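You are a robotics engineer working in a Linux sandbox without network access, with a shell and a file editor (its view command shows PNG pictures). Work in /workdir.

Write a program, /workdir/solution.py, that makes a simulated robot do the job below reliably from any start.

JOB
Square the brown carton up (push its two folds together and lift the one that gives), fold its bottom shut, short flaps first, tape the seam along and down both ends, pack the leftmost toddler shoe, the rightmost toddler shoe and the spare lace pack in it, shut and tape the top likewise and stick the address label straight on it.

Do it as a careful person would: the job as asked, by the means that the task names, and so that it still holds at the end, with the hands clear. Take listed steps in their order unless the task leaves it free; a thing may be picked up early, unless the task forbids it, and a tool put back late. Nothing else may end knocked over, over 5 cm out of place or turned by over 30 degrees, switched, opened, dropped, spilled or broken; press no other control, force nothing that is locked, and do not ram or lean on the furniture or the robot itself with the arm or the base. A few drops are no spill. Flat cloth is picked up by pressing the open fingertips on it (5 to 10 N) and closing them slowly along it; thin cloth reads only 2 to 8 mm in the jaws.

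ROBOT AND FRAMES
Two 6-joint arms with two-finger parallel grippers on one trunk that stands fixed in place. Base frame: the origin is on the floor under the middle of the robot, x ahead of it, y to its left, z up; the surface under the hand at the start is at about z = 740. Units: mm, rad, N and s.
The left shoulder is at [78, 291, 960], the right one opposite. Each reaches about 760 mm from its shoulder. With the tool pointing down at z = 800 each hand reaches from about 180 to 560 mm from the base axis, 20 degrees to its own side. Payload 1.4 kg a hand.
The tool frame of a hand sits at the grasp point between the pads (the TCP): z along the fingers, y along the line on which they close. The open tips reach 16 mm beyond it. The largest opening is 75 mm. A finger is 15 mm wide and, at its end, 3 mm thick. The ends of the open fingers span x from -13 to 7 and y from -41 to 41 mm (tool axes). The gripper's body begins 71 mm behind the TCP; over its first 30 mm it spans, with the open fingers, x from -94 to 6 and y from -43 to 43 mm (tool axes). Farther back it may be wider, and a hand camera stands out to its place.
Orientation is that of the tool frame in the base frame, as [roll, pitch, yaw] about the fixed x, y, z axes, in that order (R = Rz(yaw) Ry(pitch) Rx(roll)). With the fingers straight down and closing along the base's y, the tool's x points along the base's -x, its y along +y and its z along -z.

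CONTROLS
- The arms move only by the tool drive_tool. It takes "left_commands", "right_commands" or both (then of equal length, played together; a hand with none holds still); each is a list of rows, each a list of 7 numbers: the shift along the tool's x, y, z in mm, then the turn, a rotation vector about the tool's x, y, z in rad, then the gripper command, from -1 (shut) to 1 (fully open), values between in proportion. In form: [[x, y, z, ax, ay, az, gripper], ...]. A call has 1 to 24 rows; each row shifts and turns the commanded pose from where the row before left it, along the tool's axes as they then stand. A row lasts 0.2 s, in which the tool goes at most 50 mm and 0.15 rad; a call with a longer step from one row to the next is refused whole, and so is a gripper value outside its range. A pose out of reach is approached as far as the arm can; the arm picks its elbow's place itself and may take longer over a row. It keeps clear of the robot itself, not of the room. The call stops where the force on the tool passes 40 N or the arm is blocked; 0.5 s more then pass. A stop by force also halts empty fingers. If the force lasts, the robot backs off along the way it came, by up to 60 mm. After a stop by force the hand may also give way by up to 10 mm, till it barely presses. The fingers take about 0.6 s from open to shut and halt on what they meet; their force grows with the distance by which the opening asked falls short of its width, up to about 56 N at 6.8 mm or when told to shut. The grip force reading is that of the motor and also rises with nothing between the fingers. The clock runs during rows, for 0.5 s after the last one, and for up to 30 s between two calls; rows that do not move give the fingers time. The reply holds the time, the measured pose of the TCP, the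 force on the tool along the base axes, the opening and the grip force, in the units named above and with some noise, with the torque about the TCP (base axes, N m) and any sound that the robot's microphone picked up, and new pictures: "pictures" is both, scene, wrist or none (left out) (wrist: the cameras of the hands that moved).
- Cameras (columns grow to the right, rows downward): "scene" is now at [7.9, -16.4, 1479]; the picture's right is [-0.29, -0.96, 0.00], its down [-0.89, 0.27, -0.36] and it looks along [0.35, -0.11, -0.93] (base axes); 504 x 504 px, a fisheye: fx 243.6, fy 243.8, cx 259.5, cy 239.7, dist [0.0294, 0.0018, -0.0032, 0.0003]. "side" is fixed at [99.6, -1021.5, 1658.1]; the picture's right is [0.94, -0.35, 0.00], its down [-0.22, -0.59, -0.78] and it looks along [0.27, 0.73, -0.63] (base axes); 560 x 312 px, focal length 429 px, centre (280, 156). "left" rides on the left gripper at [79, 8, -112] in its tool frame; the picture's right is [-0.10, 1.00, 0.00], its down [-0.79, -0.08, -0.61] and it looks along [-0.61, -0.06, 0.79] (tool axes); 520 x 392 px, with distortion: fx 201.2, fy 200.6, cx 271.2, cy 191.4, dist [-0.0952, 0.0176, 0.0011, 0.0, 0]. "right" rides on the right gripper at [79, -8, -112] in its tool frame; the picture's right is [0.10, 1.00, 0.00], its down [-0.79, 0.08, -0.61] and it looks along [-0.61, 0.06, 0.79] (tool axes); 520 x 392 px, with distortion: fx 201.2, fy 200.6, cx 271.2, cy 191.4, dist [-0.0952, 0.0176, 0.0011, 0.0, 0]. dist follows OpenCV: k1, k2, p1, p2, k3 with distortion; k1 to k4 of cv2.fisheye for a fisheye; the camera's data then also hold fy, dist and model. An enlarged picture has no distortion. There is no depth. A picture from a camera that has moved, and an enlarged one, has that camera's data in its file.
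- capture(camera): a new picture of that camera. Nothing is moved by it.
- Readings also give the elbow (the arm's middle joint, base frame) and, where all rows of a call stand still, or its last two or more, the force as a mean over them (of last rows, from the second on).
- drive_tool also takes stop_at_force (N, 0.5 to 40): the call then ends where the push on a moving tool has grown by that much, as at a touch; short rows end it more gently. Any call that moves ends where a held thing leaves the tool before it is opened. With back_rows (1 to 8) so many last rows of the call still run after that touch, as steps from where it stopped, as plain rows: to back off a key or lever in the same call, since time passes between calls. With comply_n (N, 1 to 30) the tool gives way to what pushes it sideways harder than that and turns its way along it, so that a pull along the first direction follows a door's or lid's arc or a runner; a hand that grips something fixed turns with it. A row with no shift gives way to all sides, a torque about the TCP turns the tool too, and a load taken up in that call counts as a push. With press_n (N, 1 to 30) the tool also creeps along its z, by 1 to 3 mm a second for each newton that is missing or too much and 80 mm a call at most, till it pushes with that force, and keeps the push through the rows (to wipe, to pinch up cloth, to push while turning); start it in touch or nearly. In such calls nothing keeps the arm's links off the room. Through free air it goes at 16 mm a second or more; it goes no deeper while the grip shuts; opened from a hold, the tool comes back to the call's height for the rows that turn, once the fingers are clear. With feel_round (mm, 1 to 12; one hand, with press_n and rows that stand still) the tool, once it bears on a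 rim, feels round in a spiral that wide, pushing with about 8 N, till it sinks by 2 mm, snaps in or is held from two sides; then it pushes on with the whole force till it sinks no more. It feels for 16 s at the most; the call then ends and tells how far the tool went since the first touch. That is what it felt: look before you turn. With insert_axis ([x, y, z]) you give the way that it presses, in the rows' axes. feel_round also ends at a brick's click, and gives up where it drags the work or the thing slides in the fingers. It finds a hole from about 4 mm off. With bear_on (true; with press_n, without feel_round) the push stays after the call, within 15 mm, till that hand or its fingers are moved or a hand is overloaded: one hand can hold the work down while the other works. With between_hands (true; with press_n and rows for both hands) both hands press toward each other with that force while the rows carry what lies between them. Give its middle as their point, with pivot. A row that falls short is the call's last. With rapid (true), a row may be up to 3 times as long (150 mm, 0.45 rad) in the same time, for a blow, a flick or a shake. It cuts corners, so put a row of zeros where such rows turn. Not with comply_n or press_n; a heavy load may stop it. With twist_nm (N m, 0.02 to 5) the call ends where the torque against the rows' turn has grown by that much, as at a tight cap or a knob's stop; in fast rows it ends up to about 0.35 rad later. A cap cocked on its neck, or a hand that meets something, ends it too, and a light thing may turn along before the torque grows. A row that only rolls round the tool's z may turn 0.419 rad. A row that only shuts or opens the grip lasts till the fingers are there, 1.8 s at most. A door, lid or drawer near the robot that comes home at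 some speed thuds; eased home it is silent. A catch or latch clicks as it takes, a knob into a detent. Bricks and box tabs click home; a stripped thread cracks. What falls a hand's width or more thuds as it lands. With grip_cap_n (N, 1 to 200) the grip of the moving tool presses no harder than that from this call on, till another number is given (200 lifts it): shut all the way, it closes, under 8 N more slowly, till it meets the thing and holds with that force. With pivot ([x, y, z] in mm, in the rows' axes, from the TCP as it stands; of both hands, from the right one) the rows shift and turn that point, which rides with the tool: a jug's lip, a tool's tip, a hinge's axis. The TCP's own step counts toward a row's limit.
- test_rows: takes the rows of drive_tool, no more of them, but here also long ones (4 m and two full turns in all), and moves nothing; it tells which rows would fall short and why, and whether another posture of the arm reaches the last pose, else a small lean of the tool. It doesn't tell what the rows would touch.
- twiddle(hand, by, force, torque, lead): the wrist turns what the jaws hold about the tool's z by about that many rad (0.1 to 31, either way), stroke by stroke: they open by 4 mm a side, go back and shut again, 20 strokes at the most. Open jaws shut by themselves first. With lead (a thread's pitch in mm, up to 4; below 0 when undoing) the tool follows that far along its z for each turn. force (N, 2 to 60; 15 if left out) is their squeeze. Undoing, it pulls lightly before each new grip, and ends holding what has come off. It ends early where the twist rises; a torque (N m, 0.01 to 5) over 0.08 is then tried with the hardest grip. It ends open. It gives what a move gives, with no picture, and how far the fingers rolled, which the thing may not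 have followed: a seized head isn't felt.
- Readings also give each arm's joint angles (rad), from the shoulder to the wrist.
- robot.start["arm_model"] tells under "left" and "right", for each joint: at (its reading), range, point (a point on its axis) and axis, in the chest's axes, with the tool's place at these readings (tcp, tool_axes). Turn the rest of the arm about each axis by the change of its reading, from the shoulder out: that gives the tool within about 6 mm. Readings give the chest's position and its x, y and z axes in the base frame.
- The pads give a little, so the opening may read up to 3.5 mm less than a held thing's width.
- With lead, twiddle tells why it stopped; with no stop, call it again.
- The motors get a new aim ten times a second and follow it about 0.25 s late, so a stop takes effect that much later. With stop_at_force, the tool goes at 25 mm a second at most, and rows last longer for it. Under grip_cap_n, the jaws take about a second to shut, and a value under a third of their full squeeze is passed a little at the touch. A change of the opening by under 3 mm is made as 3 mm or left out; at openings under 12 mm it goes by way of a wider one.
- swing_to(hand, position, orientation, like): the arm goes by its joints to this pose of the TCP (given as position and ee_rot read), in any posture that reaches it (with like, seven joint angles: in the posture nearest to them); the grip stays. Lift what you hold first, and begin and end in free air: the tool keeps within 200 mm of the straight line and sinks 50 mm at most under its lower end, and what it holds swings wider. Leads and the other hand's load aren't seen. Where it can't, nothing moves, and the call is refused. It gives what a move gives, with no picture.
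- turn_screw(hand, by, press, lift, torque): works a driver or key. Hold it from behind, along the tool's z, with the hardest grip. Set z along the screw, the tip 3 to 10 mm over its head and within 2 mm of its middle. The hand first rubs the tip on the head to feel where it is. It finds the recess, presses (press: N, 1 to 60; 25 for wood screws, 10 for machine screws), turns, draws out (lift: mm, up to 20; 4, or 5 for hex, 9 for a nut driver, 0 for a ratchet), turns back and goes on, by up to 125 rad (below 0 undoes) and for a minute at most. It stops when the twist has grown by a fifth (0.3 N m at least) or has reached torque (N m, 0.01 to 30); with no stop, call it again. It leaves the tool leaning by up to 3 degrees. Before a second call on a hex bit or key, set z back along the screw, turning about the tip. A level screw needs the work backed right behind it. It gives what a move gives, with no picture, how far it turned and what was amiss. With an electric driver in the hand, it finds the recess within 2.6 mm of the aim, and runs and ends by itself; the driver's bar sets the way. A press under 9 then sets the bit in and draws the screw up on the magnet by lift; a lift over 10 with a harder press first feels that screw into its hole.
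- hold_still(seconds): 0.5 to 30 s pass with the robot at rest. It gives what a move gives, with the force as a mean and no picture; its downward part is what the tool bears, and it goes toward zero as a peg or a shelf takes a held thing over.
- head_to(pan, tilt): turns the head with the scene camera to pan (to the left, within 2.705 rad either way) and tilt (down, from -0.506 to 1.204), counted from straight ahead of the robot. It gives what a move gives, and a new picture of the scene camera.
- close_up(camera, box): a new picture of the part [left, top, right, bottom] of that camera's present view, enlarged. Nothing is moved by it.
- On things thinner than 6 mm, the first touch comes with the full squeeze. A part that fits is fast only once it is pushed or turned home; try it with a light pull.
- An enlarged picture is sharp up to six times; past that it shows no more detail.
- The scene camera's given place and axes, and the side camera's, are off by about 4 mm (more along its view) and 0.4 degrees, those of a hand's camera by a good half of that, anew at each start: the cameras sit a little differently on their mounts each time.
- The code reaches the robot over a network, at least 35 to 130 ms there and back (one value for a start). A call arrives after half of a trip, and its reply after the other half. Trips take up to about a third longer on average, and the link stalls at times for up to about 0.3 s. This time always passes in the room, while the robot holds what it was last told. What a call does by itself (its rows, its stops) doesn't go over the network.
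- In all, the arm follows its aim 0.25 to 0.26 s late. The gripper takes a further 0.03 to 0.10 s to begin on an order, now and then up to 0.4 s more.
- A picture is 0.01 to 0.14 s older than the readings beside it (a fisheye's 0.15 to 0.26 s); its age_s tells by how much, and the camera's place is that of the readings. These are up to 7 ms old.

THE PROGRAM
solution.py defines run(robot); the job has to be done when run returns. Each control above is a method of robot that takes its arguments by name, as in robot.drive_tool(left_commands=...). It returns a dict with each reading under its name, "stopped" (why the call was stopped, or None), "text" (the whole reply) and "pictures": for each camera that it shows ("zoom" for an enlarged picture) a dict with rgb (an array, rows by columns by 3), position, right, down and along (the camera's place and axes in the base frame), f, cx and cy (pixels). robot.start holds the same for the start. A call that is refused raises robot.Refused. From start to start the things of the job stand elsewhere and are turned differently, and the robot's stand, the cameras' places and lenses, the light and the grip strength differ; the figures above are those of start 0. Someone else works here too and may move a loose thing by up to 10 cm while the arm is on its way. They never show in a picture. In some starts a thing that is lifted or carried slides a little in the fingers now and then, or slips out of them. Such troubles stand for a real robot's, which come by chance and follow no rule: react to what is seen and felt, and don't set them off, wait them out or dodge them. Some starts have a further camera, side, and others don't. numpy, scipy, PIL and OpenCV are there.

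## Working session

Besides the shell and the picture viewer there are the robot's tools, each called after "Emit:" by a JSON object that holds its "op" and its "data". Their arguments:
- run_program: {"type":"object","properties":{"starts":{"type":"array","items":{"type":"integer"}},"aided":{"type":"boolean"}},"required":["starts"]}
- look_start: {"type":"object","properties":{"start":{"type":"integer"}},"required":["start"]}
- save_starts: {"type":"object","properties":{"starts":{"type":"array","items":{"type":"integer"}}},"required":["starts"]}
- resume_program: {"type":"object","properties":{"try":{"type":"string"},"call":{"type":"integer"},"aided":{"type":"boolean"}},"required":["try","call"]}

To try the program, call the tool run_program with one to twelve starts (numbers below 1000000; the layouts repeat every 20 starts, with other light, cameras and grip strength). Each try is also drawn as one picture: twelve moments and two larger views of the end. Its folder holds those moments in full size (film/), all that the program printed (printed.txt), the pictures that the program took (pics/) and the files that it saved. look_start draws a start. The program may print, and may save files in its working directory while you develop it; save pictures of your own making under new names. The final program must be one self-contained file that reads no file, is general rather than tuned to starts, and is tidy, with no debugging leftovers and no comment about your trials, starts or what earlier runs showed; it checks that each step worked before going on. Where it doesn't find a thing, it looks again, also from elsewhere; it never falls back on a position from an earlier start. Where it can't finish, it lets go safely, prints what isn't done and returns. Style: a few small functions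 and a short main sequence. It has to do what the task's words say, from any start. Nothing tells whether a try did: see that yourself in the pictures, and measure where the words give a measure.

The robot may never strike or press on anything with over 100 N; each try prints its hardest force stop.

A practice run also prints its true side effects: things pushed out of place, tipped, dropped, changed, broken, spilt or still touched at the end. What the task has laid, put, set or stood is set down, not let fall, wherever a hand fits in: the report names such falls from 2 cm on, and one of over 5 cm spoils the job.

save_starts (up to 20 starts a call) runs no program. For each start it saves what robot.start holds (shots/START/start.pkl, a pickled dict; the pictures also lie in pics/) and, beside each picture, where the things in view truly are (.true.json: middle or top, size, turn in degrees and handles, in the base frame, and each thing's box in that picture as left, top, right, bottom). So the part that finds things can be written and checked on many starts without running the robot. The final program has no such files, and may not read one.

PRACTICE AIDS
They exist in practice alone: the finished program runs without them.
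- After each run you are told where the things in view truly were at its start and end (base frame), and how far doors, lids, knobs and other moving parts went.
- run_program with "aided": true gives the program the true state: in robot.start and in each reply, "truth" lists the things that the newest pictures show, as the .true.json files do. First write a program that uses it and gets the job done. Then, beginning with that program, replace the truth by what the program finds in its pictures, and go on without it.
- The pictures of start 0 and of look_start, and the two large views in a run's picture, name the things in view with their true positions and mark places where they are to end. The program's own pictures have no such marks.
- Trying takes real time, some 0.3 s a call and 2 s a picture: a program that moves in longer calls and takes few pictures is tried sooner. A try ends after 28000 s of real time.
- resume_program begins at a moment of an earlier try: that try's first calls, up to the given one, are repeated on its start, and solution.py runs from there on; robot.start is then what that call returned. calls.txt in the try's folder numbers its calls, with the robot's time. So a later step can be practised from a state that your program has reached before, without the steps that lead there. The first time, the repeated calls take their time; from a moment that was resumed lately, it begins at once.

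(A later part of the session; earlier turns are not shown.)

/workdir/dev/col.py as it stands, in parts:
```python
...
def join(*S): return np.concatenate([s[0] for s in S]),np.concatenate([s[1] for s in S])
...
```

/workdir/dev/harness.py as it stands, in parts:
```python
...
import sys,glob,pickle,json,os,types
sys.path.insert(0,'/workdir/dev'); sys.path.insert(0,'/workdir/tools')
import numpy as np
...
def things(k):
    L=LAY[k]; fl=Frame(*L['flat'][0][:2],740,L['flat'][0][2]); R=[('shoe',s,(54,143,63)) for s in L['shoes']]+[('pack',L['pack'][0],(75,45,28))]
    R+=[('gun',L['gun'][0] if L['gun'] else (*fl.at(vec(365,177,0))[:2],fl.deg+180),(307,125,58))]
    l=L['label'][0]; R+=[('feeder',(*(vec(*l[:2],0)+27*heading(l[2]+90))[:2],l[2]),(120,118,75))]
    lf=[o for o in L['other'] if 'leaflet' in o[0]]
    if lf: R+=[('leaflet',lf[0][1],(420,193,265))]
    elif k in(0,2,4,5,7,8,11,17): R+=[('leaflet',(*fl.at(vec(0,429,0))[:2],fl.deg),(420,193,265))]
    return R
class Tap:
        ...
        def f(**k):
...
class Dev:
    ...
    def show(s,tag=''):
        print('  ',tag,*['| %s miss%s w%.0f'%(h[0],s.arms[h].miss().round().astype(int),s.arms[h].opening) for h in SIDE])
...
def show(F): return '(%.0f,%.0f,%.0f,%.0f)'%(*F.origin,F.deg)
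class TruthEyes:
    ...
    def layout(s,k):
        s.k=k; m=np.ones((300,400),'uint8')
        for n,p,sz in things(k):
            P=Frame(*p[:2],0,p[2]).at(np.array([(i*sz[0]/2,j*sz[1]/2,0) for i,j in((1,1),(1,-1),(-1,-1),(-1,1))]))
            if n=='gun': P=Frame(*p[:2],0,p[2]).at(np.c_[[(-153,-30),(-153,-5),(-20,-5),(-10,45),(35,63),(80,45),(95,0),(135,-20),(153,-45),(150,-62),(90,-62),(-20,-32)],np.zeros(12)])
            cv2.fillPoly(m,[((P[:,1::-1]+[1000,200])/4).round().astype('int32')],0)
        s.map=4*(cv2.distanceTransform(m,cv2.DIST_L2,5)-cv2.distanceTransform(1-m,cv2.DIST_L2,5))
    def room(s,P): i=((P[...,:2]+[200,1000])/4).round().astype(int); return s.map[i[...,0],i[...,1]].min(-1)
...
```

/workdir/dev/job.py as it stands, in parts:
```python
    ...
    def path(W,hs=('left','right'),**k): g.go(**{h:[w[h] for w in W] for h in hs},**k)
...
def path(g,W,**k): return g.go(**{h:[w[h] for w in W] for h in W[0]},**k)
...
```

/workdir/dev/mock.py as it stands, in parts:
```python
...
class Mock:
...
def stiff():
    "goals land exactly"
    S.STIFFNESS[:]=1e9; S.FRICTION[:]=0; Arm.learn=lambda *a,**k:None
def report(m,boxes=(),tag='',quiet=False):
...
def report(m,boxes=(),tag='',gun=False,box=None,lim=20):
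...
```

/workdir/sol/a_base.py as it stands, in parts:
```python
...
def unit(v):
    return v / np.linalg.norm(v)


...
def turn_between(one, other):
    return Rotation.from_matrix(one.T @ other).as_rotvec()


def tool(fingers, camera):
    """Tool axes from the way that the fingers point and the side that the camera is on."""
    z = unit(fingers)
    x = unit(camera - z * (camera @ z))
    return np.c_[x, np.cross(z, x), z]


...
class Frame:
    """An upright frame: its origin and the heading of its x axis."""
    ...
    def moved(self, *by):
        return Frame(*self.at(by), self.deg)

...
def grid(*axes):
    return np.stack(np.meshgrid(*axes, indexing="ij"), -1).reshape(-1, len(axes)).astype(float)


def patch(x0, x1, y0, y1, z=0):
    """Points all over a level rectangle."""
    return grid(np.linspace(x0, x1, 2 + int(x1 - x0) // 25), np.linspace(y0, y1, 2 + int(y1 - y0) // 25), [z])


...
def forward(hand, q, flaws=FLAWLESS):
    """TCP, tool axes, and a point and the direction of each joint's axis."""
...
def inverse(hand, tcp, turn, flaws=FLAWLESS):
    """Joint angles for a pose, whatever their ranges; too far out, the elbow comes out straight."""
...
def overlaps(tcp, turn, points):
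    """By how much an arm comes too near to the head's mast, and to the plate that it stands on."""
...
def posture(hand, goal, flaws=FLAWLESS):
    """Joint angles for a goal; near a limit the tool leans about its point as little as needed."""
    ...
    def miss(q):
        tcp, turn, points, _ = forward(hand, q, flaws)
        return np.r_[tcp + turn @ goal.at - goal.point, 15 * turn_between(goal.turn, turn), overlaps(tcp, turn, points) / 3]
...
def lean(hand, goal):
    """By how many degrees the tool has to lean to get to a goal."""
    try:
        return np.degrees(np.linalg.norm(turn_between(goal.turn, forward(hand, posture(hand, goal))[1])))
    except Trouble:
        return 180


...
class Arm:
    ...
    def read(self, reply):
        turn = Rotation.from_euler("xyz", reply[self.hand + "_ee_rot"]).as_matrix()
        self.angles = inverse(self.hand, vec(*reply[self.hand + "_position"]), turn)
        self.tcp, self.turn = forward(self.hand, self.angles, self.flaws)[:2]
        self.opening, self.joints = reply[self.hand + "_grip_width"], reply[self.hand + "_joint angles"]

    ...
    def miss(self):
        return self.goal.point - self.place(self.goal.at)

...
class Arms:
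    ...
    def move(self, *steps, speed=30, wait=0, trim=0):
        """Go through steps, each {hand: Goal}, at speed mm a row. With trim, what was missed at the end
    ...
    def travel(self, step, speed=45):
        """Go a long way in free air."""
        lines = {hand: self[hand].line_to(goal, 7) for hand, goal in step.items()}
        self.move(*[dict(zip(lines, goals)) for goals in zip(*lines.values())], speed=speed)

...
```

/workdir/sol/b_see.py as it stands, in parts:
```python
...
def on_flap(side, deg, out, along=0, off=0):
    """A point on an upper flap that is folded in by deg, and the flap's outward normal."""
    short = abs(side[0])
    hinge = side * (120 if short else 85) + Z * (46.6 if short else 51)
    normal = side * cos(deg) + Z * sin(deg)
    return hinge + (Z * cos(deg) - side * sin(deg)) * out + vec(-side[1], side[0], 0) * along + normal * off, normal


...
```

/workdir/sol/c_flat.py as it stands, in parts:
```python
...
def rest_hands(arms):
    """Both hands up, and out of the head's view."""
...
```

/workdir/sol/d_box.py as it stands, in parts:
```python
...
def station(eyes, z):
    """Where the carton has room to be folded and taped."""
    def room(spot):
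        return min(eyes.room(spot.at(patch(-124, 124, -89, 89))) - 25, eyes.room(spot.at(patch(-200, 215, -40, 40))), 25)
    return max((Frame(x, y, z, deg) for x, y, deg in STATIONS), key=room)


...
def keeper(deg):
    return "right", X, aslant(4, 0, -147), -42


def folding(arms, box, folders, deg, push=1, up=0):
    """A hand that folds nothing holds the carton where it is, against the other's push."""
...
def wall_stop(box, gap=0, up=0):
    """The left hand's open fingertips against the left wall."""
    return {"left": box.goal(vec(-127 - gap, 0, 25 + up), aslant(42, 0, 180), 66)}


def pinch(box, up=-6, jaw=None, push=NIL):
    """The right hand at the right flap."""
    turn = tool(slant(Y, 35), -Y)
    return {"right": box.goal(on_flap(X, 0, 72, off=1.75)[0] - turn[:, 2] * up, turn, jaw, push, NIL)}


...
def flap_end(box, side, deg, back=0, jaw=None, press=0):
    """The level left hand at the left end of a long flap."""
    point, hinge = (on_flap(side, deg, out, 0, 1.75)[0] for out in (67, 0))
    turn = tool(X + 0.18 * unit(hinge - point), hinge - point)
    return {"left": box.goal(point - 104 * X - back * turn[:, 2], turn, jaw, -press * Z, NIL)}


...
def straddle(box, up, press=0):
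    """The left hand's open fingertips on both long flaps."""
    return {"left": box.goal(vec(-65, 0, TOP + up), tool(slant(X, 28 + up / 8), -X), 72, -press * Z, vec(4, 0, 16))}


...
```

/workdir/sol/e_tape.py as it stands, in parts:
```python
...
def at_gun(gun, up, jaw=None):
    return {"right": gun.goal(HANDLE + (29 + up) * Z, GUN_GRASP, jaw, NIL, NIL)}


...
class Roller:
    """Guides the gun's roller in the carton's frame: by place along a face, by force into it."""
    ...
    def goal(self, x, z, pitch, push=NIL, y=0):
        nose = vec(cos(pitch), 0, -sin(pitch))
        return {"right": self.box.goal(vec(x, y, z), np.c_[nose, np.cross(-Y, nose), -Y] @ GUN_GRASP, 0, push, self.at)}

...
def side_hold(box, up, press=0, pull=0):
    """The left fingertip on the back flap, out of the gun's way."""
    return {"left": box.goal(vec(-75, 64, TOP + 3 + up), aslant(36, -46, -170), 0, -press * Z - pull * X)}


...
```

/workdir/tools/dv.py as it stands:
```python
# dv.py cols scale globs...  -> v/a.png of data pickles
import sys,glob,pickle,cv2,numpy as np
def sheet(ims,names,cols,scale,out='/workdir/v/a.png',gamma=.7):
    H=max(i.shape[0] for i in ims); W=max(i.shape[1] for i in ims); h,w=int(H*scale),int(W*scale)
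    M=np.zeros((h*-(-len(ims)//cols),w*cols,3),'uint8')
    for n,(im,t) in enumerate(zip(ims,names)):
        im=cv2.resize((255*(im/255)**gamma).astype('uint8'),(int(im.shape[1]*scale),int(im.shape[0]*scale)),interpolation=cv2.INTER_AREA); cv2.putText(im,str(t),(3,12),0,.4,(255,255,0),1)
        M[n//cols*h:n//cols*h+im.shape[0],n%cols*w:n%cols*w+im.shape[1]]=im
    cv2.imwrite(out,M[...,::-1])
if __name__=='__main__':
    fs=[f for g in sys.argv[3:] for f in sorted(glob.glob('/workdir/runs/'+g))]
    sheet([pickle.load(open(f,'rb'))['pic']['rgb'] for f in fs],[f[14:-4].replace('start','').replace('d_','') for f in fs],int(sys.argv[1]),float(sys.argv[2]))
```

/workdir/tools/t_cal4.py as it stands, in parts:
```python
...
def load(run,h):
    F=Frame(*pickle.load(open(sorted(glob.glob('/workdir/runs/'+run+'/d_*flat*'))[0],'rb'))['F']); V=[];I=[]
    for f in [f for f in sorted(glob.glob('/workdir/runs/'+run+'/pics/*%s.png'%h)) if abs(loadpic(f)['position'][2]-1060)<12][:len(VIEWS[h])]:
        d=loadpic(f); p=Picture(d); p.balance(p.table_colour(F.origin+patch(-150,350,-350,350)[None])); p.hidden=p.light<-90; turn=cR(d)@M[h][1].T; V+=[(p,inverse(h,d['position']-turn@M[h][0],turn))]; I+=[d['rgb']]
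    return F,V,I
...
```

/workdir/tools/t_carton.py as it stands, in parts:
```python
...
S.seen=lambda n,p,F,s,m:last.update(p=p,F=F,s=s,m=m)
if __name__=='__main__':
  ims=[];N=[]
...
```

```bash
cd /workdir; head -9 runs/094_start23/printed.txt; python3 tools/dv.py 4 0.65 '094_start23/d_37*' '094_start23/d_38[0-1]*' '094_start23/d_43[8-9]*' '094_start23/d_44*'
```

```text
resumed 093_start23/ck_14pack.pkl
   box (387,-124,792,-52) th88 
   box (423,-165,792,-50) th88 bb90 fb90 lb90
   0 [0.2 0.2 0.2] [ 0.9 -0.2  0.5]    > (428,-170,792,-50) th88 lb90 rb90
   16 [-0.4  0.3  0.4] [ 1.3 -0.6  0.9]    > (428,-170,792,-50) th88 lb90 rb90 rt12
   35 [0.3 0.1 1.3] [ 0.4 -0.8  1.5]    > (435,-180,793,-51) th88 lb90 rb90 rt10
   55 [2.3 0.  2.6] [-1.2 -1.   2.2]    > (441,-186,794,-51) th88 lb90 rb90 rt8
   75 [ 5.8 -0.1  1.3] [-3.8 -1.3  3.2]    > (450,-194,794,-51) th88 lb90 lt5 rb90 rt11
   90 [ 5.8 -0.2 -1.6] [-4.9 -1.1  3.2]    > (450,-194,794,-52) th88 bb90 lb90 lt5 rb90 rt14
```

View /workdir/v/a.png

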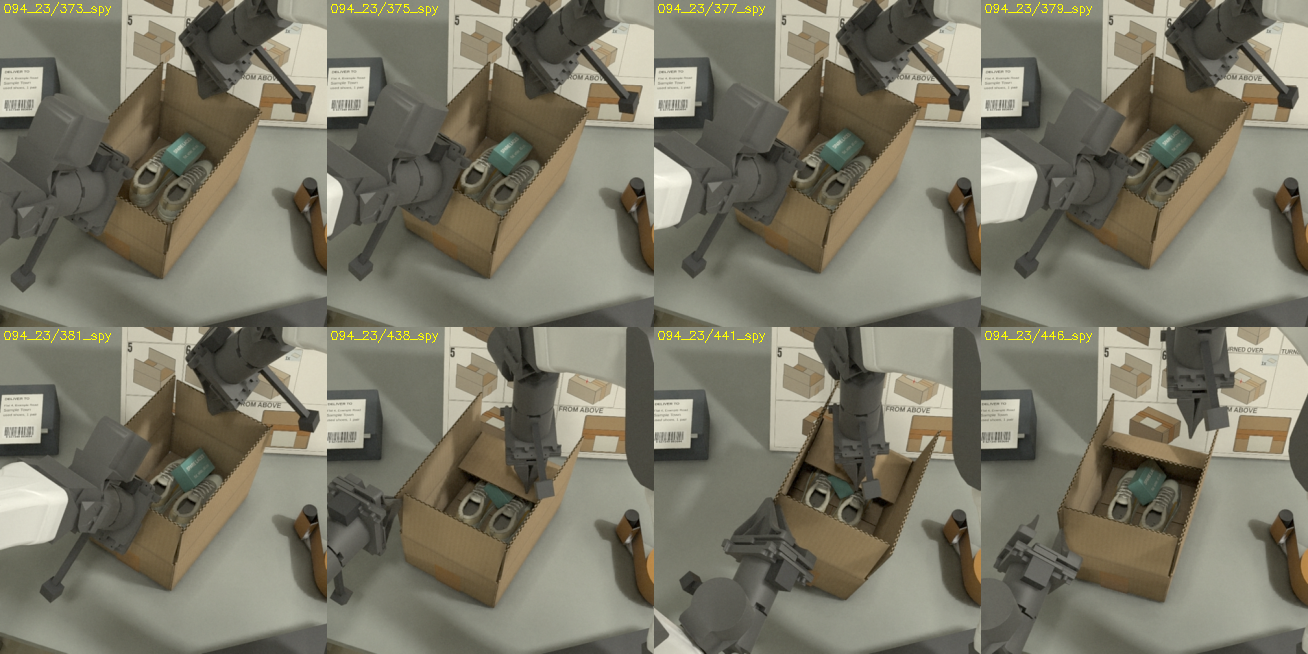

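```bash
cd /workdir; cat > /tmp/t.py <<'E'
import sys; sys.path[:0]=['/workdir/dev','/workdir/tools']
from harness import *
def row(F):
    o=[]
    for side in (Y,-Y):
        G=[flap_end(F.moved(0,0,45),side,0,70),flap_end(F,side,0,55),flap_end(F,side,0),flap_end(F,side,45),flap_end(F,side,89),flap_end(F,side,46,55),flap_end(F.moved(0,0,45),side,46,70)]
        o+=[' '.join('%2d'%lean('left',g['left']) for g in G)]
    h,s,t,a=keeper(90); o+=['%d'%lean('right',F.goal(on_flap(s,90,66,a)[0],t)),'%d'%lean('right',F.goal(on_flap(s,35,66,a)[0]+60*Z,t))]
    print(show(F),' | '.join(o))
for x,y,d in STATIONS[0],STATIONS[3],STATIONS[5]:
    row(Frame(x,y,ON_FLAPS,d))
    for dx,dy,dd in ((0,0,0),(0,0,-15),(40,0,0),(0,-40,0),(40,-40,0),(30,-40,-10),(60,-60,0)): row(Frame(x+dx,y+dy,ON_BOTTOM,d+dd))
e=TruthEyes(None)
for k in range(20):
    e.layout(k); s=station(e,ON_BOTTOM); print(k,show(s),*['%4d'%e.room(Frame(s.origin[0]+dx,s.origin[1]+dy,0,s.deg+dd).at(patch(-124,124,-89,89))) for dx,dy,dd in ((0,0,0),(0,0,-15),(40,0,0),(0,-40,0),(40,-40,0),(30,-40,-10),(60,-60,0))])
E
python3 /tmp/t.py
```

```text
(430,-180,876,-48)  0  0  0  0  0  0  0 |  0  0  0  0  0  0  0 | 0 | 11
(430,-180,794,-48)  0  0  0  0 13  0  0 |  0  9  0  0  7  6  0 | 0 | 0
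(430,-180,794,-63)  0  0  0  0  8  0  0 |  0  0  0  0  3  0  0 | 0 | 0
(470,-180,794,-48)  0  0  0  0  4  0  0 |  0  0  0  0  4  0  0 | 0 | 3
(430,-220,794,-48)  0  0  0  0 12  0  0 |  0  9  0  0  4  6  0 | 0 | 0
(470,-220,794,-48)  0  0  0  0  0  0  0 |  0  0  0  0  0  0  0 | 0 | 3
(460,-220,794,-58)  0  0  0  0  1  0  0 |  0  0  0  0  0  0  0 | 0 | 0
(490,-240,794,-48)  0  0  0  0  0  0  0 |  0  0  0  0  0  0  0 | 0 | 5
(455,-105,876,-41)  0  0  0  0  1  0  0 |  0  0  0  0  2  0  0 | 0 | 16
(455,-105,794,-41)  0  0  0  0 12  0  0 |  0  6  0  0 11  2  0 | 0 | 4
(455,-105,794,-56)  0  0  0  0 12  0  0 |  0  0  0  0  7  0  0 | 0 | 1
(495,-105,794,-41)  0  0  0  0  7  0  0 |  0  0  0  0  8  0  0 | 0 | 10
(455,-145,794,-41)  0  0  0  0 12  0  0 |  0  6  0  0  9  2  0 | 0 | 3
(495,-145,794,-41)  0  0  0  0  3  0  0 |  0  0  0  0  5  0  0 | 0 | 8
(485,-145,794,-51)  0  0  0  0  6  0  0 |  0  0  0  0  4  0  0 | 0 | 5
(515,-165,794,-41)  0  0  0  0  0  0  0 |  0  0  0  0  2  0  0 | 0 | 11
(375,-255,876,-58)  0  0  0  0  0  0  0 |  0  0  0  0  0  0  0 | 0 | 7
(375,-255,794,-58)  0  0  0  0 14  0  0 |  0 10  7  5  5 12  0 | 0 | 0
(375,-255,794,-73)  0  0  0  0  6  0  0 |  0  0  0  0  0  0  0 | 0 | 0
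(415,-255,794,-58)  0  0  0  0 10  0  0 |  0  2  0  0  0  0  0 | 0 | 0
(375,-295,794,-58)  0  0  0  0 25  0  0 |  0 10  7  5  4 12  0 | 0 | 0
(415,-295,794,-58)  0  0  0  0  9  0  0 |  0  2  0  0  0  0  0 | 0 | 0
(405,-295,794,-68)  0  0  0  0  0  0  0 |  0  0  0  0  0  0  0 | 0 | 0
(435,-315,794,-58)  0  0  0  0  0  0  0 |  0  0  0  0  0  0  0 | 0 | 0
0 (415,-150,794,-48)   58   33   33   66   34   33    8
1 (430,-180,794,-48)  112   87   81  116  106   99  108
2 (375,-255,794,-58)   43   16   11   66   34   23   16
3 (430,-180,794,-48)   98   74  127   71   98   75  100
4 (430,-180,794,-48)   54   51   22   77   43   55   39
5 (375,-255,794,-58)   42   16   11   66   35   25   31
6 (410,-210,794,-51)   47   47   16   67   39   49   16
7 (430,-180,794,-48)   72   44   44  100   70   61   53
8 (375,-255,794,-58)   75   58   42   95   64   59   56
9 (410,-210,794,-51)   60   72   30   84   54   64   36
10 (455,-105,794,-41)   79   74   75   39   54   35   51
11 (390,-235,794,-55)   83   63   49  105   74   68   66
12 (430,-180,794,-48)  134  125  102  100   81   99   54
13 (455,-105,794,-41)   82   70   61   53   26   44   -4
14 (455,-105,794,-41)   95   87   83   60   43   57   20
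15 (430,-180,794,-48)   94   88   82   54   72   55   74
16 (455,-105,794,-41)   19  -11   -8   42   11    8  -19
17 (430,-180,794,-48)  127  143  113   95   73   92   49
18 (455,-105,794,-41)   16   36   25  -14   -5  -16   -8
19 (445,-140,794,-45)   93  109   85   55   45   52   24
```

```bash
cd /workdir; cat > /tmp/t.py <<'E'
import sys; sys.path[:0]=['/workdir/dev','/workdir/tools']
from harness import *
def fe(box, side, deg, back=0):
    point, hinge = (on_flap(side, deg, out, 0, 1.75)[0] for out in (67, 0))
    turn = tool(X + C * unit(hinge - point)-Z*D*sin(deg), hinge - point)
    return box.goal(point - 104 * X - back * turn[:, 2], turn, 0, NIL, NIL)
def row(F,side):
    G=[fe(F.moved(0,0,45),side,0,70),fe(F,side,0,55),fe(F,side,0),fe(F,side,45),fe(F.moved(0,0,-10),side,89),fe(F,side,46,55),fe(F.moved(0,0,45),side,46,70)]
    return ' '.join('%2d'%lean('left',g) for g in G)
for side,Cs in ((Y,(.1,0,-.1,-.2)),(-Y,(.18,.3,.4))):
  for C in Cs:
    for D in (0,.1): print(side[1],C,D,'\t',' | '.join(row(Frame(x,y,ON_BOTTOM,d),side) for x,y,d in (STATIONS[0],STATIONS[3],STATIONS[5],STATIONS[6])))
E
python3 /tmp/t.py
```

```text
1.0 0.1 0 	  0  0  0  0 15  0  0 |  0  0  0  0 14  2  0 |  0  0  0  0 16  0  0 |  0  0  0  0 16  2  0
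1.0 0.1 0.1 	  0  0  0  0  9  0  0 |  0  0  0  0  9  0  0 |  0  0  0  0 11  0  0 |  0  0  0  0 11  0  0
1.0 0 0 	  0  1  0  0 14  5  0 |  0  3  0  4 14  7  1 |  0  0  0  0 16  2  0 |  0  2  0  3 16  7  1
1.0 0 0.1 	  0  1  0  0  8  0  0 |  0  3  0  0  9  3  0 |  0  0  0  0 10  0  0 |  0  2  0  0 10  2  0
1.0 -0.1 0 	  2  7  3  5 12  9  5 |  3  9  5  8 14 12  6 |  0  5  0  2 14  7  3 |  3  9  5  7 15 12  6
1.0 -0.1 0.1 	  2  7  3  1  7  5  0 |  3  9  5  4  8  7  1 |  0  5  0  0  9  2  0 |  3  9  5  3 10  7  1
1.0 -0.2 0 	  8 13  8  9 10 14  9 | 10 15 11 12 14 16 11 |  7 11  6  6 10 11  7 | 10 15 10 11 14 16 11
1.0 -0.2 0.1 	  8 13  8  5  5  9  4 | 10 15 11  8  8 12  6 |  7 11  6  2  7  7  3 | 10 15 10  7  9 11  6
-1.0 0.18 0 	  0  9  0  0  8  6  0 |  0  6  0  0 12  2  0 |  0 10  7  5  6 12  0 |  0 10  0  0 11 13  0
-1.0 0.18 0.1 	  0  9  0  0  2  4  0 |  0  6  0  0  7  2  0 |  0 10  7  6  4  7  0 |  0 10  0  0  6  7  0
-1.0 0.3 0 	  0  2  0  0  6  0  0 |  0  1  0  0 10  0  0 |  0  2  7  3  2  6  0 |  0  2  1  0  9  5  0
-1.0 0.3 0.1 	  0  2  0  0  1  0  0 |  0  1  0  0  5  0  0 |  0  2  7  2  0  1  0 |  0  2  1  0  4  1  0
-1.0 0.4 0 	  0  0  0  0  5  0  0 |  0  0  0  0  9  0  0 |  0  0  3  0  1  0  0 |  0  0  0  0  8  0  0
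-1.0 0.4 0.1 	  0  0  0  0  0  0  0 |  0  0  0  0  4  0  0 |  0  0  3  0  0  0  0 |  0  0  0  0  3  0  0
```

```bash
cd /workdir; cat > /tmp/t.py <<'E'
import sys; sys.path[:0]=['/workdir/dev','/workdir/tools']
from harness import *
from multiprocessing import Pool
def goals(F):
    R=Roller(None,F); G={}
    G['roll']=[g for side in (Y,-Y) for g in (flap_end(F,side,0,55),flap_end(F.moved(0,0,-5),side,87),flap_end(F,side,46,55))]
    G['fold']=[{h:F.goal(on_flap(s,d,66,a)[0],t)} for f,ds in ((keeper,(35,90)),(right_folder,(-24,90)),(left_folder,(-24,158))) for d in ds for h,s,t,a in [f(d)]]+[pinch(F),pinch(F,50),wall_stop(F,25),straddle(F,70),straddle(F,0),side_hold(F,0)]
    G['tape']=[R.goal(*a) for a in ((168,-12,92),(135,70,92),(100,65,92),(60,65,88),(-20,65,60),(-110,65,22),(-140,-13,18),(-140,-13,55))]
    return G
def ev(p):
    return [max(lean(h,g) for s in L for h,g in s.items()) for L in goals(Frame(p[0],p[1],p[3],p[2])).values()]
for s in STATIONS: print(s,np.round(ev((*s,ON_FLAPS))),np.round(ev((*s,ON_BOTTOM))))
P=grid(range(400,531,15),range(-320,-50,20),range(-70,-34,5),[ON_BOTTOM])
with Pool(4) as pool: E=np.array(pool.map(ev,P))
pickle.dump((P,E),open('/tmp/st.pkl','wb'))
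c=np.maximum.reduce([E[:,0],E[:,1]/2,E[:,2]]).reshape(9,14,8)
for i,x in enumerate(range(400,531,15)): print(x,' '.join('%2d/%d'%(min(99,c[i,j].min()),70-5*c[i,j].argmin()) for j in range(14)))
E
time python3 /tmp/t.py
```

```text
(430, -180, -48) [0. 2. 0.] [13.  0. 13.]
(445, -140, -45) [1. 5. 0.] [13.  0. 11.]
(410, -210, -51) [0. 0. 3.] [14.  0. 13.]
(455, -105, -41) [2. 8. 0.] [13.  0. 11.]
(390, -235, -55) [0. 0. 5.] [14.  0. 15.]
(375, -255, -58) [0. 2. 6.] [15.  0. 15.]
(415, -150, -48) [2. 1. 4.] [14.  0. 13.]
400  8/65  7/65  6/65  7/65  7/70  6/70  7/70  9/70 11/70 12/70 13/70 14/70 15/70 16/70
415  8/60  7/60  7/60  6/65  5/65  5/65  6/70  8/70 10/70 11/70 12/70 13/70 14/70 14/70
430  8/60  7/60  6/60  5/60  4/60  4/60  6/65  7/70  9/70 10/70 11/70 12/70 13/70 13/70
445 10/60  8/60  7/60  6/60  5/60  4/60  4/60  6/60  8/70  9/70 10/70 11/70 11/70 12/70
460 10/55  9/55  8/55  7/55  5/55  5/55  4/55  5/55  7/50  8/50  9/70  9/70 10/70 11/70
475 10/55  9/55  8/55  7/55  5/55  4/55  4/55  4/55  5/50  6/45  8/45  9/70  9/70  9/70
490 11/55 10/55  9/55  8/55  7/55  6/55  5/55  4/55  4/50  5/45  7/45  8/65  9/65 10/65
505 13/50 11/50 10/50  9/50  7/50  6/50  5/50  4/50  4/50  4/45  6/45  7/40  8/40  9/65
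520 14/50 12/50 10/50  8/50  7/50  6/50  5/50  4/50  4/50  4/50  5/40  6/40  7/40  9/60
real	0m57.846s
user	1m52.270s
sys	0m0.094s
```

```bash
cd /workdir; sed -n 42,70p dev/mock.py; cat > /tmp/t2.py <<'E'
import sys; sys.path[:0]=['/workdir/dev','/workdir/tools']
from harness import *
P,E=pickle.load(open('/tmp/st.pkl','rb')); c=np.maximum.reduce([E[:,0],E[:,1]/2,E[:,2]])
e=TruthEyes(None)
for k in range(20):
    e.layout(k); R=np.array([(e.room(F.at(patch(-124,124,-89,89))),e.room(F.at(patch(-200,245,-40,40)))) for p in P for F in [Frame(p[0],p[1],0,p[2])]])
    s=np.minimum(np.minimum(R[:,0]-25,R[:,1]),10)-3*c; i=s.argmax(); print(k,P[i,:3],E[i].round(),R[i].round())
E
python3 /tmp/t2.py
```

```text
def gunballs(p,R):
    G=R@GUN_GRASP.T; return col.gun_spheres(p+R@in_hand(ROLLER),G)
def wedge(Sp,p):
    "gap to the leaning leaflet"
    L=Frame(*p[:2],740,p[2]).local(Sp[0]); n=unit(vec(0,-265,150)); d=np.maximum.reduce([(L-vec(0,-96,0))@n,abs(L[:,0])-210,L[:,2]-265]); return (d-Sp[1]).min()
def report(m,boxes=(),tag='',gun=False,box=None,lim=20):
    W={}
    def low(k,v,n):
        if v<W.get(k,(999,))[0]: W[k]=(v,n-m.log[0][0])
    for n,P,J in m.log:
        B={h:balls(h,*P[h],J[h]) for h in SIDE}; L=B['left']
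        low('hands',col.apart((L[0],L[1]+NEED[-len(L[1]):]),B['right']),n)
        for h in SIDE: q=inverse(h,*P[h]); low('q'+h[0],100*min((q-LOW).min(),(HIGH-q).min())+13.5,n)
        if gun: B['gun']=gunballs(*P['right']); low('gun-left',col.apart(L,B['gun']),n); low('gun-table',(B['gun'][0][:,2]-B['gun'][1]).min()-740,n)
        for h,Sp in B.items():
            low('mast',col.apart(Sp,col.MAST)-35,n); low('plate',col.gap(Sp if h=='gun' else (Sp[0][:-13],Sp[1][:-13]),col.PLATE),n)
            for name,p,sz in boxes: low(h[0]+'-'+name,wedge(Sp,p) if name=='leaflet' else col.gap(Sp,(vec(*p[:2],740+sz[2]/2),spin(Z,p[2]),np.array(sz)/2)),n)
    print(tag,' '.join('%s %d@%d'%(k,*v) for k,v in W.items() if v[0]<lim))
    m.log=[]; return W
0 [ 400. -160.  -70.] [11.  8.  5.] [42. 14.]
1 [ 475. -180.  -55.] [4. 7. 5.] [ 70. 113.]
2 [ 400. -240.  -65.] [8. 9. 4.] [  4. -22.]
3 [ 520. -140.  -50.] [4. 8. 5.] [69. 83.]
4 [ 460. -180.  -55.] [5. 4. 5.] [34.  8.]
5 [ 400. -260.  -65.] [ 7. 11.  5.] [13. -4.]
6 [ 400. -200.  -70.] [ 8. 11.  5.] [41.  4.]
7 [ 430. -200.  -65.] [ 6. 11.  5.] [56. 11.]
8 [ 430. -260.  -60.] [ 1. 11.  5.] [32. 17.]
9 [ 430. -240.  -60.] [3. 9. 5.] [ 66. 105.]
10 [ 520. -140.  -50.] [4. 8. 5.] [ 54. 102.]
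11 [ 430. -220.  -60.] [5. 7. 5.] [41. 22.]
12 [ 520. -140.  -50.] [4. 8. 5.] [42. 20.]
13 [ 520. -120.  -40.] [5. 8. 5.] [38. 63.]
14 [ 520. -140.  -50.] [4. 8. 5.] [43. 54.]
15 [ 475. -180.  -55.] [4. 7. 5.] [ 84. 119.]
16 [ 400. -120.  -70.] [14.  6.  5.] [20. -6.]
17 [ 520. -140.  -50.] [4. 8. 5.] [102.  43.]
18 [ 520. -120.  -40.] [5. 8. 5.] [32. 78.]
19 [ 520. -140.  -50.] [4. 8. 5.] [85. 74.]
```

```bash
cd /workdir; tools/e <<'E'
sub(D,"turn = tool(X + 0.18 * unit(hinge - point), hinge - point)","turn = tool(X + 0.18 * unit(hinge - point) - 0.1 * Z * (box.origin[2] < 850), hinge - point)")
E
python3 - <<'E'
s=open('/tmp/t.py').read()
s=s.replace("for s in STATIONS: print(s,np.round(ev((*s,ON_FLAPS))),np.round(ev((*s,ON_BOTTOM))))","for s in ((430,-180,-48),(375,-255,-58),(375,-230,-72)): print(s,{k:[round(lean(h,g)) for st in L for h,g in st.items()] for k,L in goals(Frame(*s[:2],ON_BOTTOM,s[2])).items()})")
s=s.replace("range(400,531,15),range(-320,-50,20),range(-70,-34,5)","range(340,531,15),range(-300,-90,20),range(-80,-39,5)").replace("reshape(9,14,8)","reshape(13,11,9)").replace("enumerate(range(400","enumerate(range(340").replace("70-5*","80-5*")
open('/tmp/t.py','w').write(s)
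E
python3 /tmp/t.py; python3 /tmp/t2.py
```

```text
lint done
(430, -180, -48) {'roll': [0, 8, 0, 4, 2, 3], 'fold': [0, 0, 0, 0, 0, 0, 0, 0, 0, 0, 0, 0], 'tape': [0, 0, 0, 0, 0, 0, 13, 0]}
(375, -255, -58) {'roll': [0, 10, 0, 4, 5, 6], 'fold': [0, 0, 0, 0, 0, 0, 0, 0, 0, 0, 0, 0], 'tape': [0, 0, 0, 0, 0, 0, 15, 0]}
(375, -230, -72) {'roll': [0, 4, 0, 0, 0, 0], 'fold': [0, 0, 0, 0, 0, 0, 0, 0, 0, 0, 0, 11], 'tape': [0, 0, 0, 0, 0, 0, 5, 0]}
0 [ 370. -200.  -75.] [ 4. 11.  5.] [86. 22.]
1 [ 400. -240.  -65.] [4. 9. 4.] [87. 14.]
2 [ 340. -260.  -80.] [ 4. 17.  7.] [37. 11.]
3 [ 505. -100.  -55.] [3. 9. 4.] [39. 39.]
4 [ 415. -200.  -65.] [2. 8. 5.] [70. 14.]
5 [ 340. -260.  -80.] [ 4. 17.  7.] [35. 54.]
6 [ 370. -200.  -75.] [ 4. 11.  5.] [53. 18.]
7 [ 415. -200.  -65.] [2. 8. 5.] [67. 20.]
8 [ 400. -240.  -65.] [4. 9. 4.] [44. 48.]
9 [ 400. -240.  -65.] [4. 9. 4.] [82. 62.]
10 [ 505. -100.  -55.] [3. 9. 4.] [50. 70.]
11 [ 400. -240.  -65.] [4. 9. 4.] [70. 20.]
12 [ 505. -100.  -55.] [3. 9. 4.] [43. 61.]
13 [ 520. -120.  -50.] [0. 7. 5.] [44. 32.]
14 [ 505. -100.  -55.] [3. 9. 4.] [72. 48.]
15 [ 415. -200.  -65.] [2. 8. 5.] [75. 31.]
16 [ 355. -180.  -80.] [ 6. 12.  5.] [70.  9.]
17 [ 505. -100.  -55.] [3. 9. 4.] [64. 55.]
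18 [ 520. -100.  -40.] [1. 9. 5.] [46. 94.]
19 [ 505. -100.  -55.] [3. 9. 4.] [55. 37.]Traceback (most recent call last):
  File "/tmp/t.py", line 17, in <module>
    for i,x in enumerate(range(340,531,15)): print(x,' '.join('%2d/%d'%(min(99,c[i,j].min()),80-5*c[i,j].argmin()) for j in range(14)))
                                                     ~~~~~~~~^^^^^^^^^^^^^^^^^^^^^^^^^^^^^^^^^^^^^^^^^^^^^^^^^^^^^^^^^^^^^^^^^^^^^^^^^
  File "/tmp/t.py", line 17, in <genexpr>
    for i,x in enumerate(range(340,531,15)): print(x,' '.join('%2d/%d'%(min(99,c[i,j].min()),80-5*c[i,j].argmin()) for j in range(14)))
                                                                               ~^^^^^
IndexError: index 11 is out of bounds for axis 1 with size 11
```

```bash
cd /workdir; tools/e <<'E'
sub(D,'''STATIONS = [(430, -180, -48), (445, -140, -45), (410, -210, -51), (455, -105, -41), (390, -235, -55),
            (375, -255, -58), (415, -150, -48)]       # where both arms reach all round the carton, best first
''','''STATIONS = {        # where both arms reach all round the carton, best first
    ON_FLAPS: [(430, -180, -48), (445, -140, -45), (410, -210, -51), (455, -105, -41), (390, -235, -55),
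               (375, -255, -58), (415, -150, -48)],
    ON_BOTTOM: [(460, -190, -56), (415, -200, -65), (400, -240, -65), (500, -130, -52), (370, -200, -75),
                (520, -105, -43), (355, -180, -80), (345, -255, -78)]}
''')
fn(D,'station','''def station(eyes, z):
    """Where the carton has room to be folded and taped."""
    def room(spot):
        lane = patch(-200, 215 + (ON_FLAPS - z) / 3, -40, 40)
        return min(eyes.room(spot.at(patch(-124, 124, -89, 89))) - 25, eyes.room(spot.at(lane)), 25)
    return max((Frame(x, y, z, deg) for x, y, deg in STATIONS[z]), key=room)
''')
sub(D,"station(eyes, ON_BOTTOM).moved(-70, -aside, 0)","station(eyes, ON_FLAPS).moved(-70, -aside, ON_BOTTOM - ON_FLAPS)")
sub(D,"station(eyes, ON_END).moved(22, -5, 0)","station(eyes, ON_FLAPS).moved(22, -5, ON_END - ON_FLAPS)")
sub(T,"station(eyes, 0)","station(eyes, eyes.box.origin[2])")
sub(D,"np.interp(deg, [0, 12, 160], [0, 3.5, 6])","np.interp(deg, [0, 14, 160], [0, 4.6, 6])")
sub(D,'''wait=8 * (deg > 155))
''','''wait=8 * (deg > 155))
        for _ in range(3):
            if deg < 100 and max(np.linalg.norm(arms[hand].miss()) for hand in SIDE) > 7:
                arms.move(folding(arms, box, folders, deg), speed=10, trim=6)
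''')
E
cat > tools/t_tape.py <<'E'
import sys; sys.path.insert(0,'/workdir/dev')
from mock import *
stiff()
for k in map(int,sys.argv[1:]):
    m=Mock(); arms=Arms(m); e=TruthEyes(None); e.layout(k); rest_hands(arms); T=[t for t in things(k) if t[0] in('feeder','leaflet')]; box=station(e,ON_BOTTOM); R=Roller(arms,box)
    g=[t for t in things(k) if t[0]=='gun'][0][1]; gun=Frame(*g[:2],740,g[2]); arms.travel(at_gun(gun,170)); m.log=[]
    arms.move(straddle(box,95),straddle(box,0)); arms.travel(R.goal(175,110,92),25); arms.move(*[R.goal(*a) for a in ((172,20,92),(168,-12,92),(135,-12,92),(135,70,92),(60,65,88))]); arms.move(straddle(box,35),side_hold(box,35),side_hold(box,0))
    arms.move(*[R.goal(*a) for a in ((20,65,74),(-20,65,60),(-65,65,41),(-110,65,22),(-140,40,18),(-140,-13,18),(-140,-13,58),(-165,-13,30),(-175,90,35))],speed=15); arms.travel(R.goal(100,110,88),25)
    report(m,T,'%d %s'%(k,show(box)),gun=True,lim=25)
E
python3 tools/t_tape.py $(seq 0 19)
```

```text
lint done
0 (370,-200,794,-75) hands -90@6 ql 19@3 gun-left -50@6 plate 12@5
1 (460,-190,794,-56) hands -32@8 ql 19@5 qr 24@7 gun-left -7@8 plate 13@7
2 (345,-255,794,-78) hands -76@8 ql 19@5 gun-left -44@8 plate 8@7
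3 (460,-190,794,-56) hands -32@8 ql 19@5 qr 24@7 gun-left -7@8 plate 13@7
4 (370,-200,794,-75) hands -90@7 ql 19@4 gun-left -50@7 plate 12@6
5 (345,-255,794,-78) hands -76@8 ql 19@5 qr 24@0 gun-left -44@8 plate 8@7
6 (370,-200,794,-75) hands -90@7 ql 19@4 gun-left -50@7 plate 12@6
7 (370,-200,794,-75) hands -90@7 ql 19@4 gun-left -50@7 plate 12@6
8 (345,-255,794,-78) hands -76@8 ql 19@5 gun-left -44@8 plate 8@7
9 (415,-200,794,-65) hands -57@8 ql 19@5 gun-left -38@8 plate 13@7
10 (500,-130,794,-52) hands -44@7 ql 19@4 gun-left -25@7 plate 13@6
11 (370,-200,794,-75) hands -90@7 ql 19@4 gun-left -50@7 plate 12@6
12 (500,-130,794,-52) hands -44@7 ql 19@4 gun-left -25@7 plate 13@6 r-leaflet 3@1 g-leaflet -39@1
13 (520,-105,794,-43) hands -14@7 ql 19@4 qr 19@1 gun-left 9@7 gun-table 24@6 plate 13@6
14 (500,-130,794,-52) hands -44@6 ql 19@3 qr 19@0 gun-left -25@6 plate 13@5
15 (460,-190,794,-56) hands -32@8 ql 19@5 qr 24@7 gun-left -7@8 plate 13@7
16 (355,-180,794,-80) hands -102@7 ql 19@4 gun-left -43@7 plate 13@6
17 (500,-130,794,-52) hands -44@6 ql 19@3 qr 19@0 gun-left -25@6 plate 13@5
18 (520,-105,794,-43) hands -14@6 ql 19@3 qr 19@1 gun-left 9@6 gun-table 24@5 plate 13@5
19 (500,-130,794,-52) hands -44@7 ql 19@4 qr 21@1 gun-left -25@7 plate 13@6
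```

```bash
cd /workdir; cat > /tmp/t3.py <<'E'
import sys; sys.path.insert(0,'/workdir/dev')
from mock import *
import io,contextlib
stiff()
def gaps(box):
    m=Mock(); arms=Arms(m); rest_hands(arms); R=Roller(arms,box); arms.move(side_hold(box,0)); o=[]
    for a in ((60,65,88),(-20,65,60),(-65,65,41),(-110,65,22),(-140,40,18),(-140,-13,18),(-140,-13,58),(-165,-13,30),(-175,90,35),None):
        m.log=[]
        if a: arms.move(R.goal(*a),speed=15); m.log=m.log[-1:]
        else: arms.travel(R.goal(100,110,88),25)
        with contextlib.redirect_stdout(io.StringIO()): W=report(m,gun=True)
        o+=['%4d/%-3d'%(W['hands'],W['gun-left'])]
    print(show(box),*o,'lean %d'%lean('left',side_hold(box,0)['left']))
if __name__=='__main__':
  for z in STATIONS:
    for s in STATIONS[z][::2]: gaps(Frame(*s[:2],z,s[2]))
E
python3 /tmp/t3.py
```

```text
Traceback (most recent call last):
  File "/tmp/t3.py", line 16, in <module>
    for s in STATIONS[z][::2]: gaps(Frame(*s[:2],z,s[2]))
                               ~~~~^^^^^^^^^^^^^^^^^^^^^^
  File "/tmp/t3.py", line 12, in gaps
    o+=['%4d/%-3d'%(W['hands'],W['gun-left'])]
        ~~~~~~~~~~^~~~~~~~~~~~~~~~~~~~~~~~~~~
TypeError: %d format: a real number is required, not tuple
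```

```bash
cd /workdir; sed -i "s/(W\['hands'\],W\['gun-left'\])/(W['hands'][0],W['gun-left'][0])/" /tmp/t3.py; python3 /tmp/t3.py; grep -n NEED dev/mock.py | head -2
```

```text
(430,-180,876,-48)  153/125   95/57    64/33    39/41    53/55    90/62    51/48    62/59     7/60     8/41  lean 0
(410,-210,876,-51)  153/125   95/57    65/33    37/41    41/53    74/57    51/48    53/58     8/64    10/41  lean 0
(390,-235,876,-55)  153/125   95/57    60/33    23/41    13/33    39/47    51/48    27/45     5/63     8/40  lean 0
(415,-150,876,-48)  153/125   95/57    61/33    44/41    51/30    70/53    51/48    59/37    -1/39     0/39  lean 0
(460,-190,794,-56)  160/126   95/57    41/33     5/20    12/24    32/43    36/47    20/27   -32/18   -26/27  lean 5
(400,-240,794,-65)  163/127   94/57    38/33    -1/10     4/19    18/35    33/47     1/17   -40/8    -32/21  lean 8
(370,-200,794,-75)  161/127   82/57   -10/23   -50/-18  -39/13   -16/34   -18/10   -41/14   -90/-39  -80/-21 lean 11
(355,-180,794,-80)  160/127   60/57   -37/2    -65/-7   -58/31   -24/27   -44/-11  -48/30  -102/-43  -99/-29 lean 12
4:NEED=np.full(64,30.); NEED[55:60]=(40,45,65,65,55)
35:        low('hands',col.apart((L[0],L[1]+NEED[-len(L[1]):]),B['right']),n)
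```

```bash
cd /workdir; cat > /tmp/t4.py <<'E'
import sys; sys.path.insert(0,'/tmp')
from t3 import *
np.set_printoptions(precision=2)
for s in STATIONS[ON_FLAPS][0],STATIONS[ON_FLAPS][3],STATIONS[ON_FLAPS][5]:
    box=Frame(*s[:2],ON_BOTTOM,s[2]); gaps(box); R=Roller(None,box)
    for a in ((-140,29,18),(-140,10,18),(-140,-13,18),(-140,-13,26),(-140,-13,34),(-165,-13,30)):
        g=R.goal(*a)['right']; q=inverse('right',g.point-g.turn@g.at,g.turn); q2=posture('right',g); print(a,q,overlaps(*forward('right',q)[:3]).round(),forward('right',q)[2][3:5].round().tolist(),(np.degrees(turn_between(g.turn,forward('right',q2)[1]))@g.turn.T@box.turn).round())
E
python3 /tmp/t4.py; grep -h -A12 -E "^  -1(3|4)[0-9] [0-9]+ 18 " runs/093_start41/log.txt | head -16
```

```text
(430,-180,794,-48)  153/125   95/57    74/33    72/41    87/59    55/46    51/48    76/49    27/51    25/41  lean 0
(-140, 29, 18) [ 1.55  0.57  2.61 -1.57  2.47 -1.22] [0. 0.] [[65.0, -87.0, 935.0], [67.0, -13.0, 931.0]] [-2.  0. -0.]
(-140, 10, 18) [ 1.55  0.67  2.59 -1.65  2.47 -1.22] [ 0. 18.] [[65.0, -87.0, 916.0], [67.0, -13.0, 912.0]] [-2.  4. -4.]
(-140, -13, 18) [ 1.55  0.8   2.57 -1.75  2.47 -1.22] [ 0. 33.] [[65.0, -87.0, 893.0], [67.0, -13.0, 889.0]] [-1.  9. -8.]
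(-140, -13, 26) [ 1.5   0.62  2.65 -1.64  2.42 -1.08] [ 0. 15.] [[74.0, -99.0, 924.0], [79.0, -26.0, 920.0]] [-3.  3. -1.]
(-140, -13, 34) [ 1.44  0.44  2.72 -1.52  2.35 -0.93] [0. 0.] [[84.0, -115.0, 953.0], [93.0, -41.0, 948.0]] [-1.  0. -0.]
(-165, -13, 30) [ 1.54  0.55  2.62 -1.52  2.45 -1.  ] [ 0. 20.] [[66.0, -88.0, 939.0], [69.0, -15.0, 934.0]] [-5.  4.  0.]
(455,-105,794,-41)  153/125   95/57    77/33    73/41    89/60    68/49    51/48    84/56    40/44    35/42  lean 0
(-140, 29, 18) [ 1.53  0.61  2.48 -1.49  2.32 -1.23] [0. 0.] [[71.0, -57.0, 934.0], [74.0, 17.0, 931.0]] [-0.  0. -0.]
(-140, 10, 18) [ 1.53  0.7   2.47 -1.56  2.32 -1.23] [ 0. 18.] [[71.0, -57.0, 915.0], [74.0, 17.0, 912.0]] [-2.  4.  0.]
(-140, -13, 18) [ 1.53  0.81  2.45 -1.65  2.32 -1.23] [ 0. 29.] [[71.0, -57.0, 892.0], [74.0, 17.0, 889.0]] [-5. 10. -1.]
(-140, -13, 26) [ 1.48  0.65  2.52 -1.55  2.27 -1.09] [ 0. 15.] [[81.0, -68.0, 924.0], [87.0, 5.0, 920.0]] [-2.  4. -0.]
(-140, -13, 34) [ 1.42  0.49  2.58 -1.44  2.21 -0.94] [0. 0.] [[93.0, -82.0, 952.0], [104.0, -9.0, 948.0]] [ 0.  0. -0.]
(-165, -13, 30) [ 1.52  0.59  2.49 -1.45  2.31 -1.01] [0. 9.] [[72.0, -59.0, 939.0], [76.0, 15.0, 934.0]] [-2.  2.  0.]
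(375,-255,794,-58)  153/125   95/57    63/33    41/41    37/48    43/34    51/48    45/45     2/52     3/40  lean 0
(-140, 29, 18) [ 1.62  0.55  2.67 -1.58  2.71 -1.2 ] [15.  1.] [[50.0, -101.0, 936.0], [47.0, -27.0, 931.0]] [-4.  3. -3.]
(-140, 10, 18) [ 1.62  0.66  2.65 -1.68  2.71 -1.2 ] [15. 20.] [[50.0, -101.0, 917.0], [47.0, -27.0, 912.0]] [-5.  5. -0.]
(-140, -13, 18) [ 1.62  0.79  2.63 -1.78  2.71 -1.2 ] [15. 43.] [[50.0, -101.0, 894.0], [47.0, -27.0, 889.0]] [-11.  10.  -0.]
(-140, -13, 26) [ 1.59  0.6   2.72 -1.66  2.68 -1.04] [ 1. 29.] [[57.0, -116.0, 926.0], [56.0, -42.0, 920.0]] [-8.  6. -0.]
(-140, -13, 34) [ 1.54  0.4   2.81 -1.54  2.62 -0.89] [ 0. 16.] [[65.0, -134.0, 955.0], [67.0, -60.0, 948.0]] [-5.  3. -0.]
(-165, -13, 30) [ 1.62  0.52  2.68 -1.52  2.7  -0.96] [13. 22.] [[51.0, -103.0, 942.0], [48.0, -29.0, 934.0]] [-6.  5.  0.]
  -144 35 18 > -142 -2 35 F 0.2 0.0 -0.1  
  -145 27 18 > -146 0 29 F 1.0 0.8 -0.7  
  -146 27 18 > -140 -3 27 F 0.4 0.1 0.0  
  -140 27 18 > -131 -8 31 F 5.4 1.3 -0.6  rip 
  -131 13 18 > -131 1 17 F 5.3 1.0 -1.2  
  -131 0 18 > -131 1 0 F 4.9 0.2 -1.0  rip 
  -131 -14 18 > -130 1 -14 F 4.5 -0.9 -0.4  
  -130 -14 30 > -128 -1 -18 F 3.8 -2.2 -0.5  
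  -128 -14 35 > -128 -3 -20 F 4.9 -2.0 -0.9  
  -128 -14 40 > -128 -3 -19 F 5.2 -1.5 -1.3  
  -128 -14 45 > -127 -3 -20 F 4.6 -2.1 -0.5  
  -127 -14 50 > -127 -3 -18 F 5.3 -1.4 -1.8  
  -127 -14 55 > -131 2 -12 F 5.4 -1.3 -2.3  
  -131 -14 60 > -134 5 -6 F 5.6 -0.1 -3.7  
  -159 -14 30 > -158 1 -15 F -1.0 -1.4 0.9  
  -168 88 35 > -163 -4 85 F -0.5 -1.1 0.8  
```

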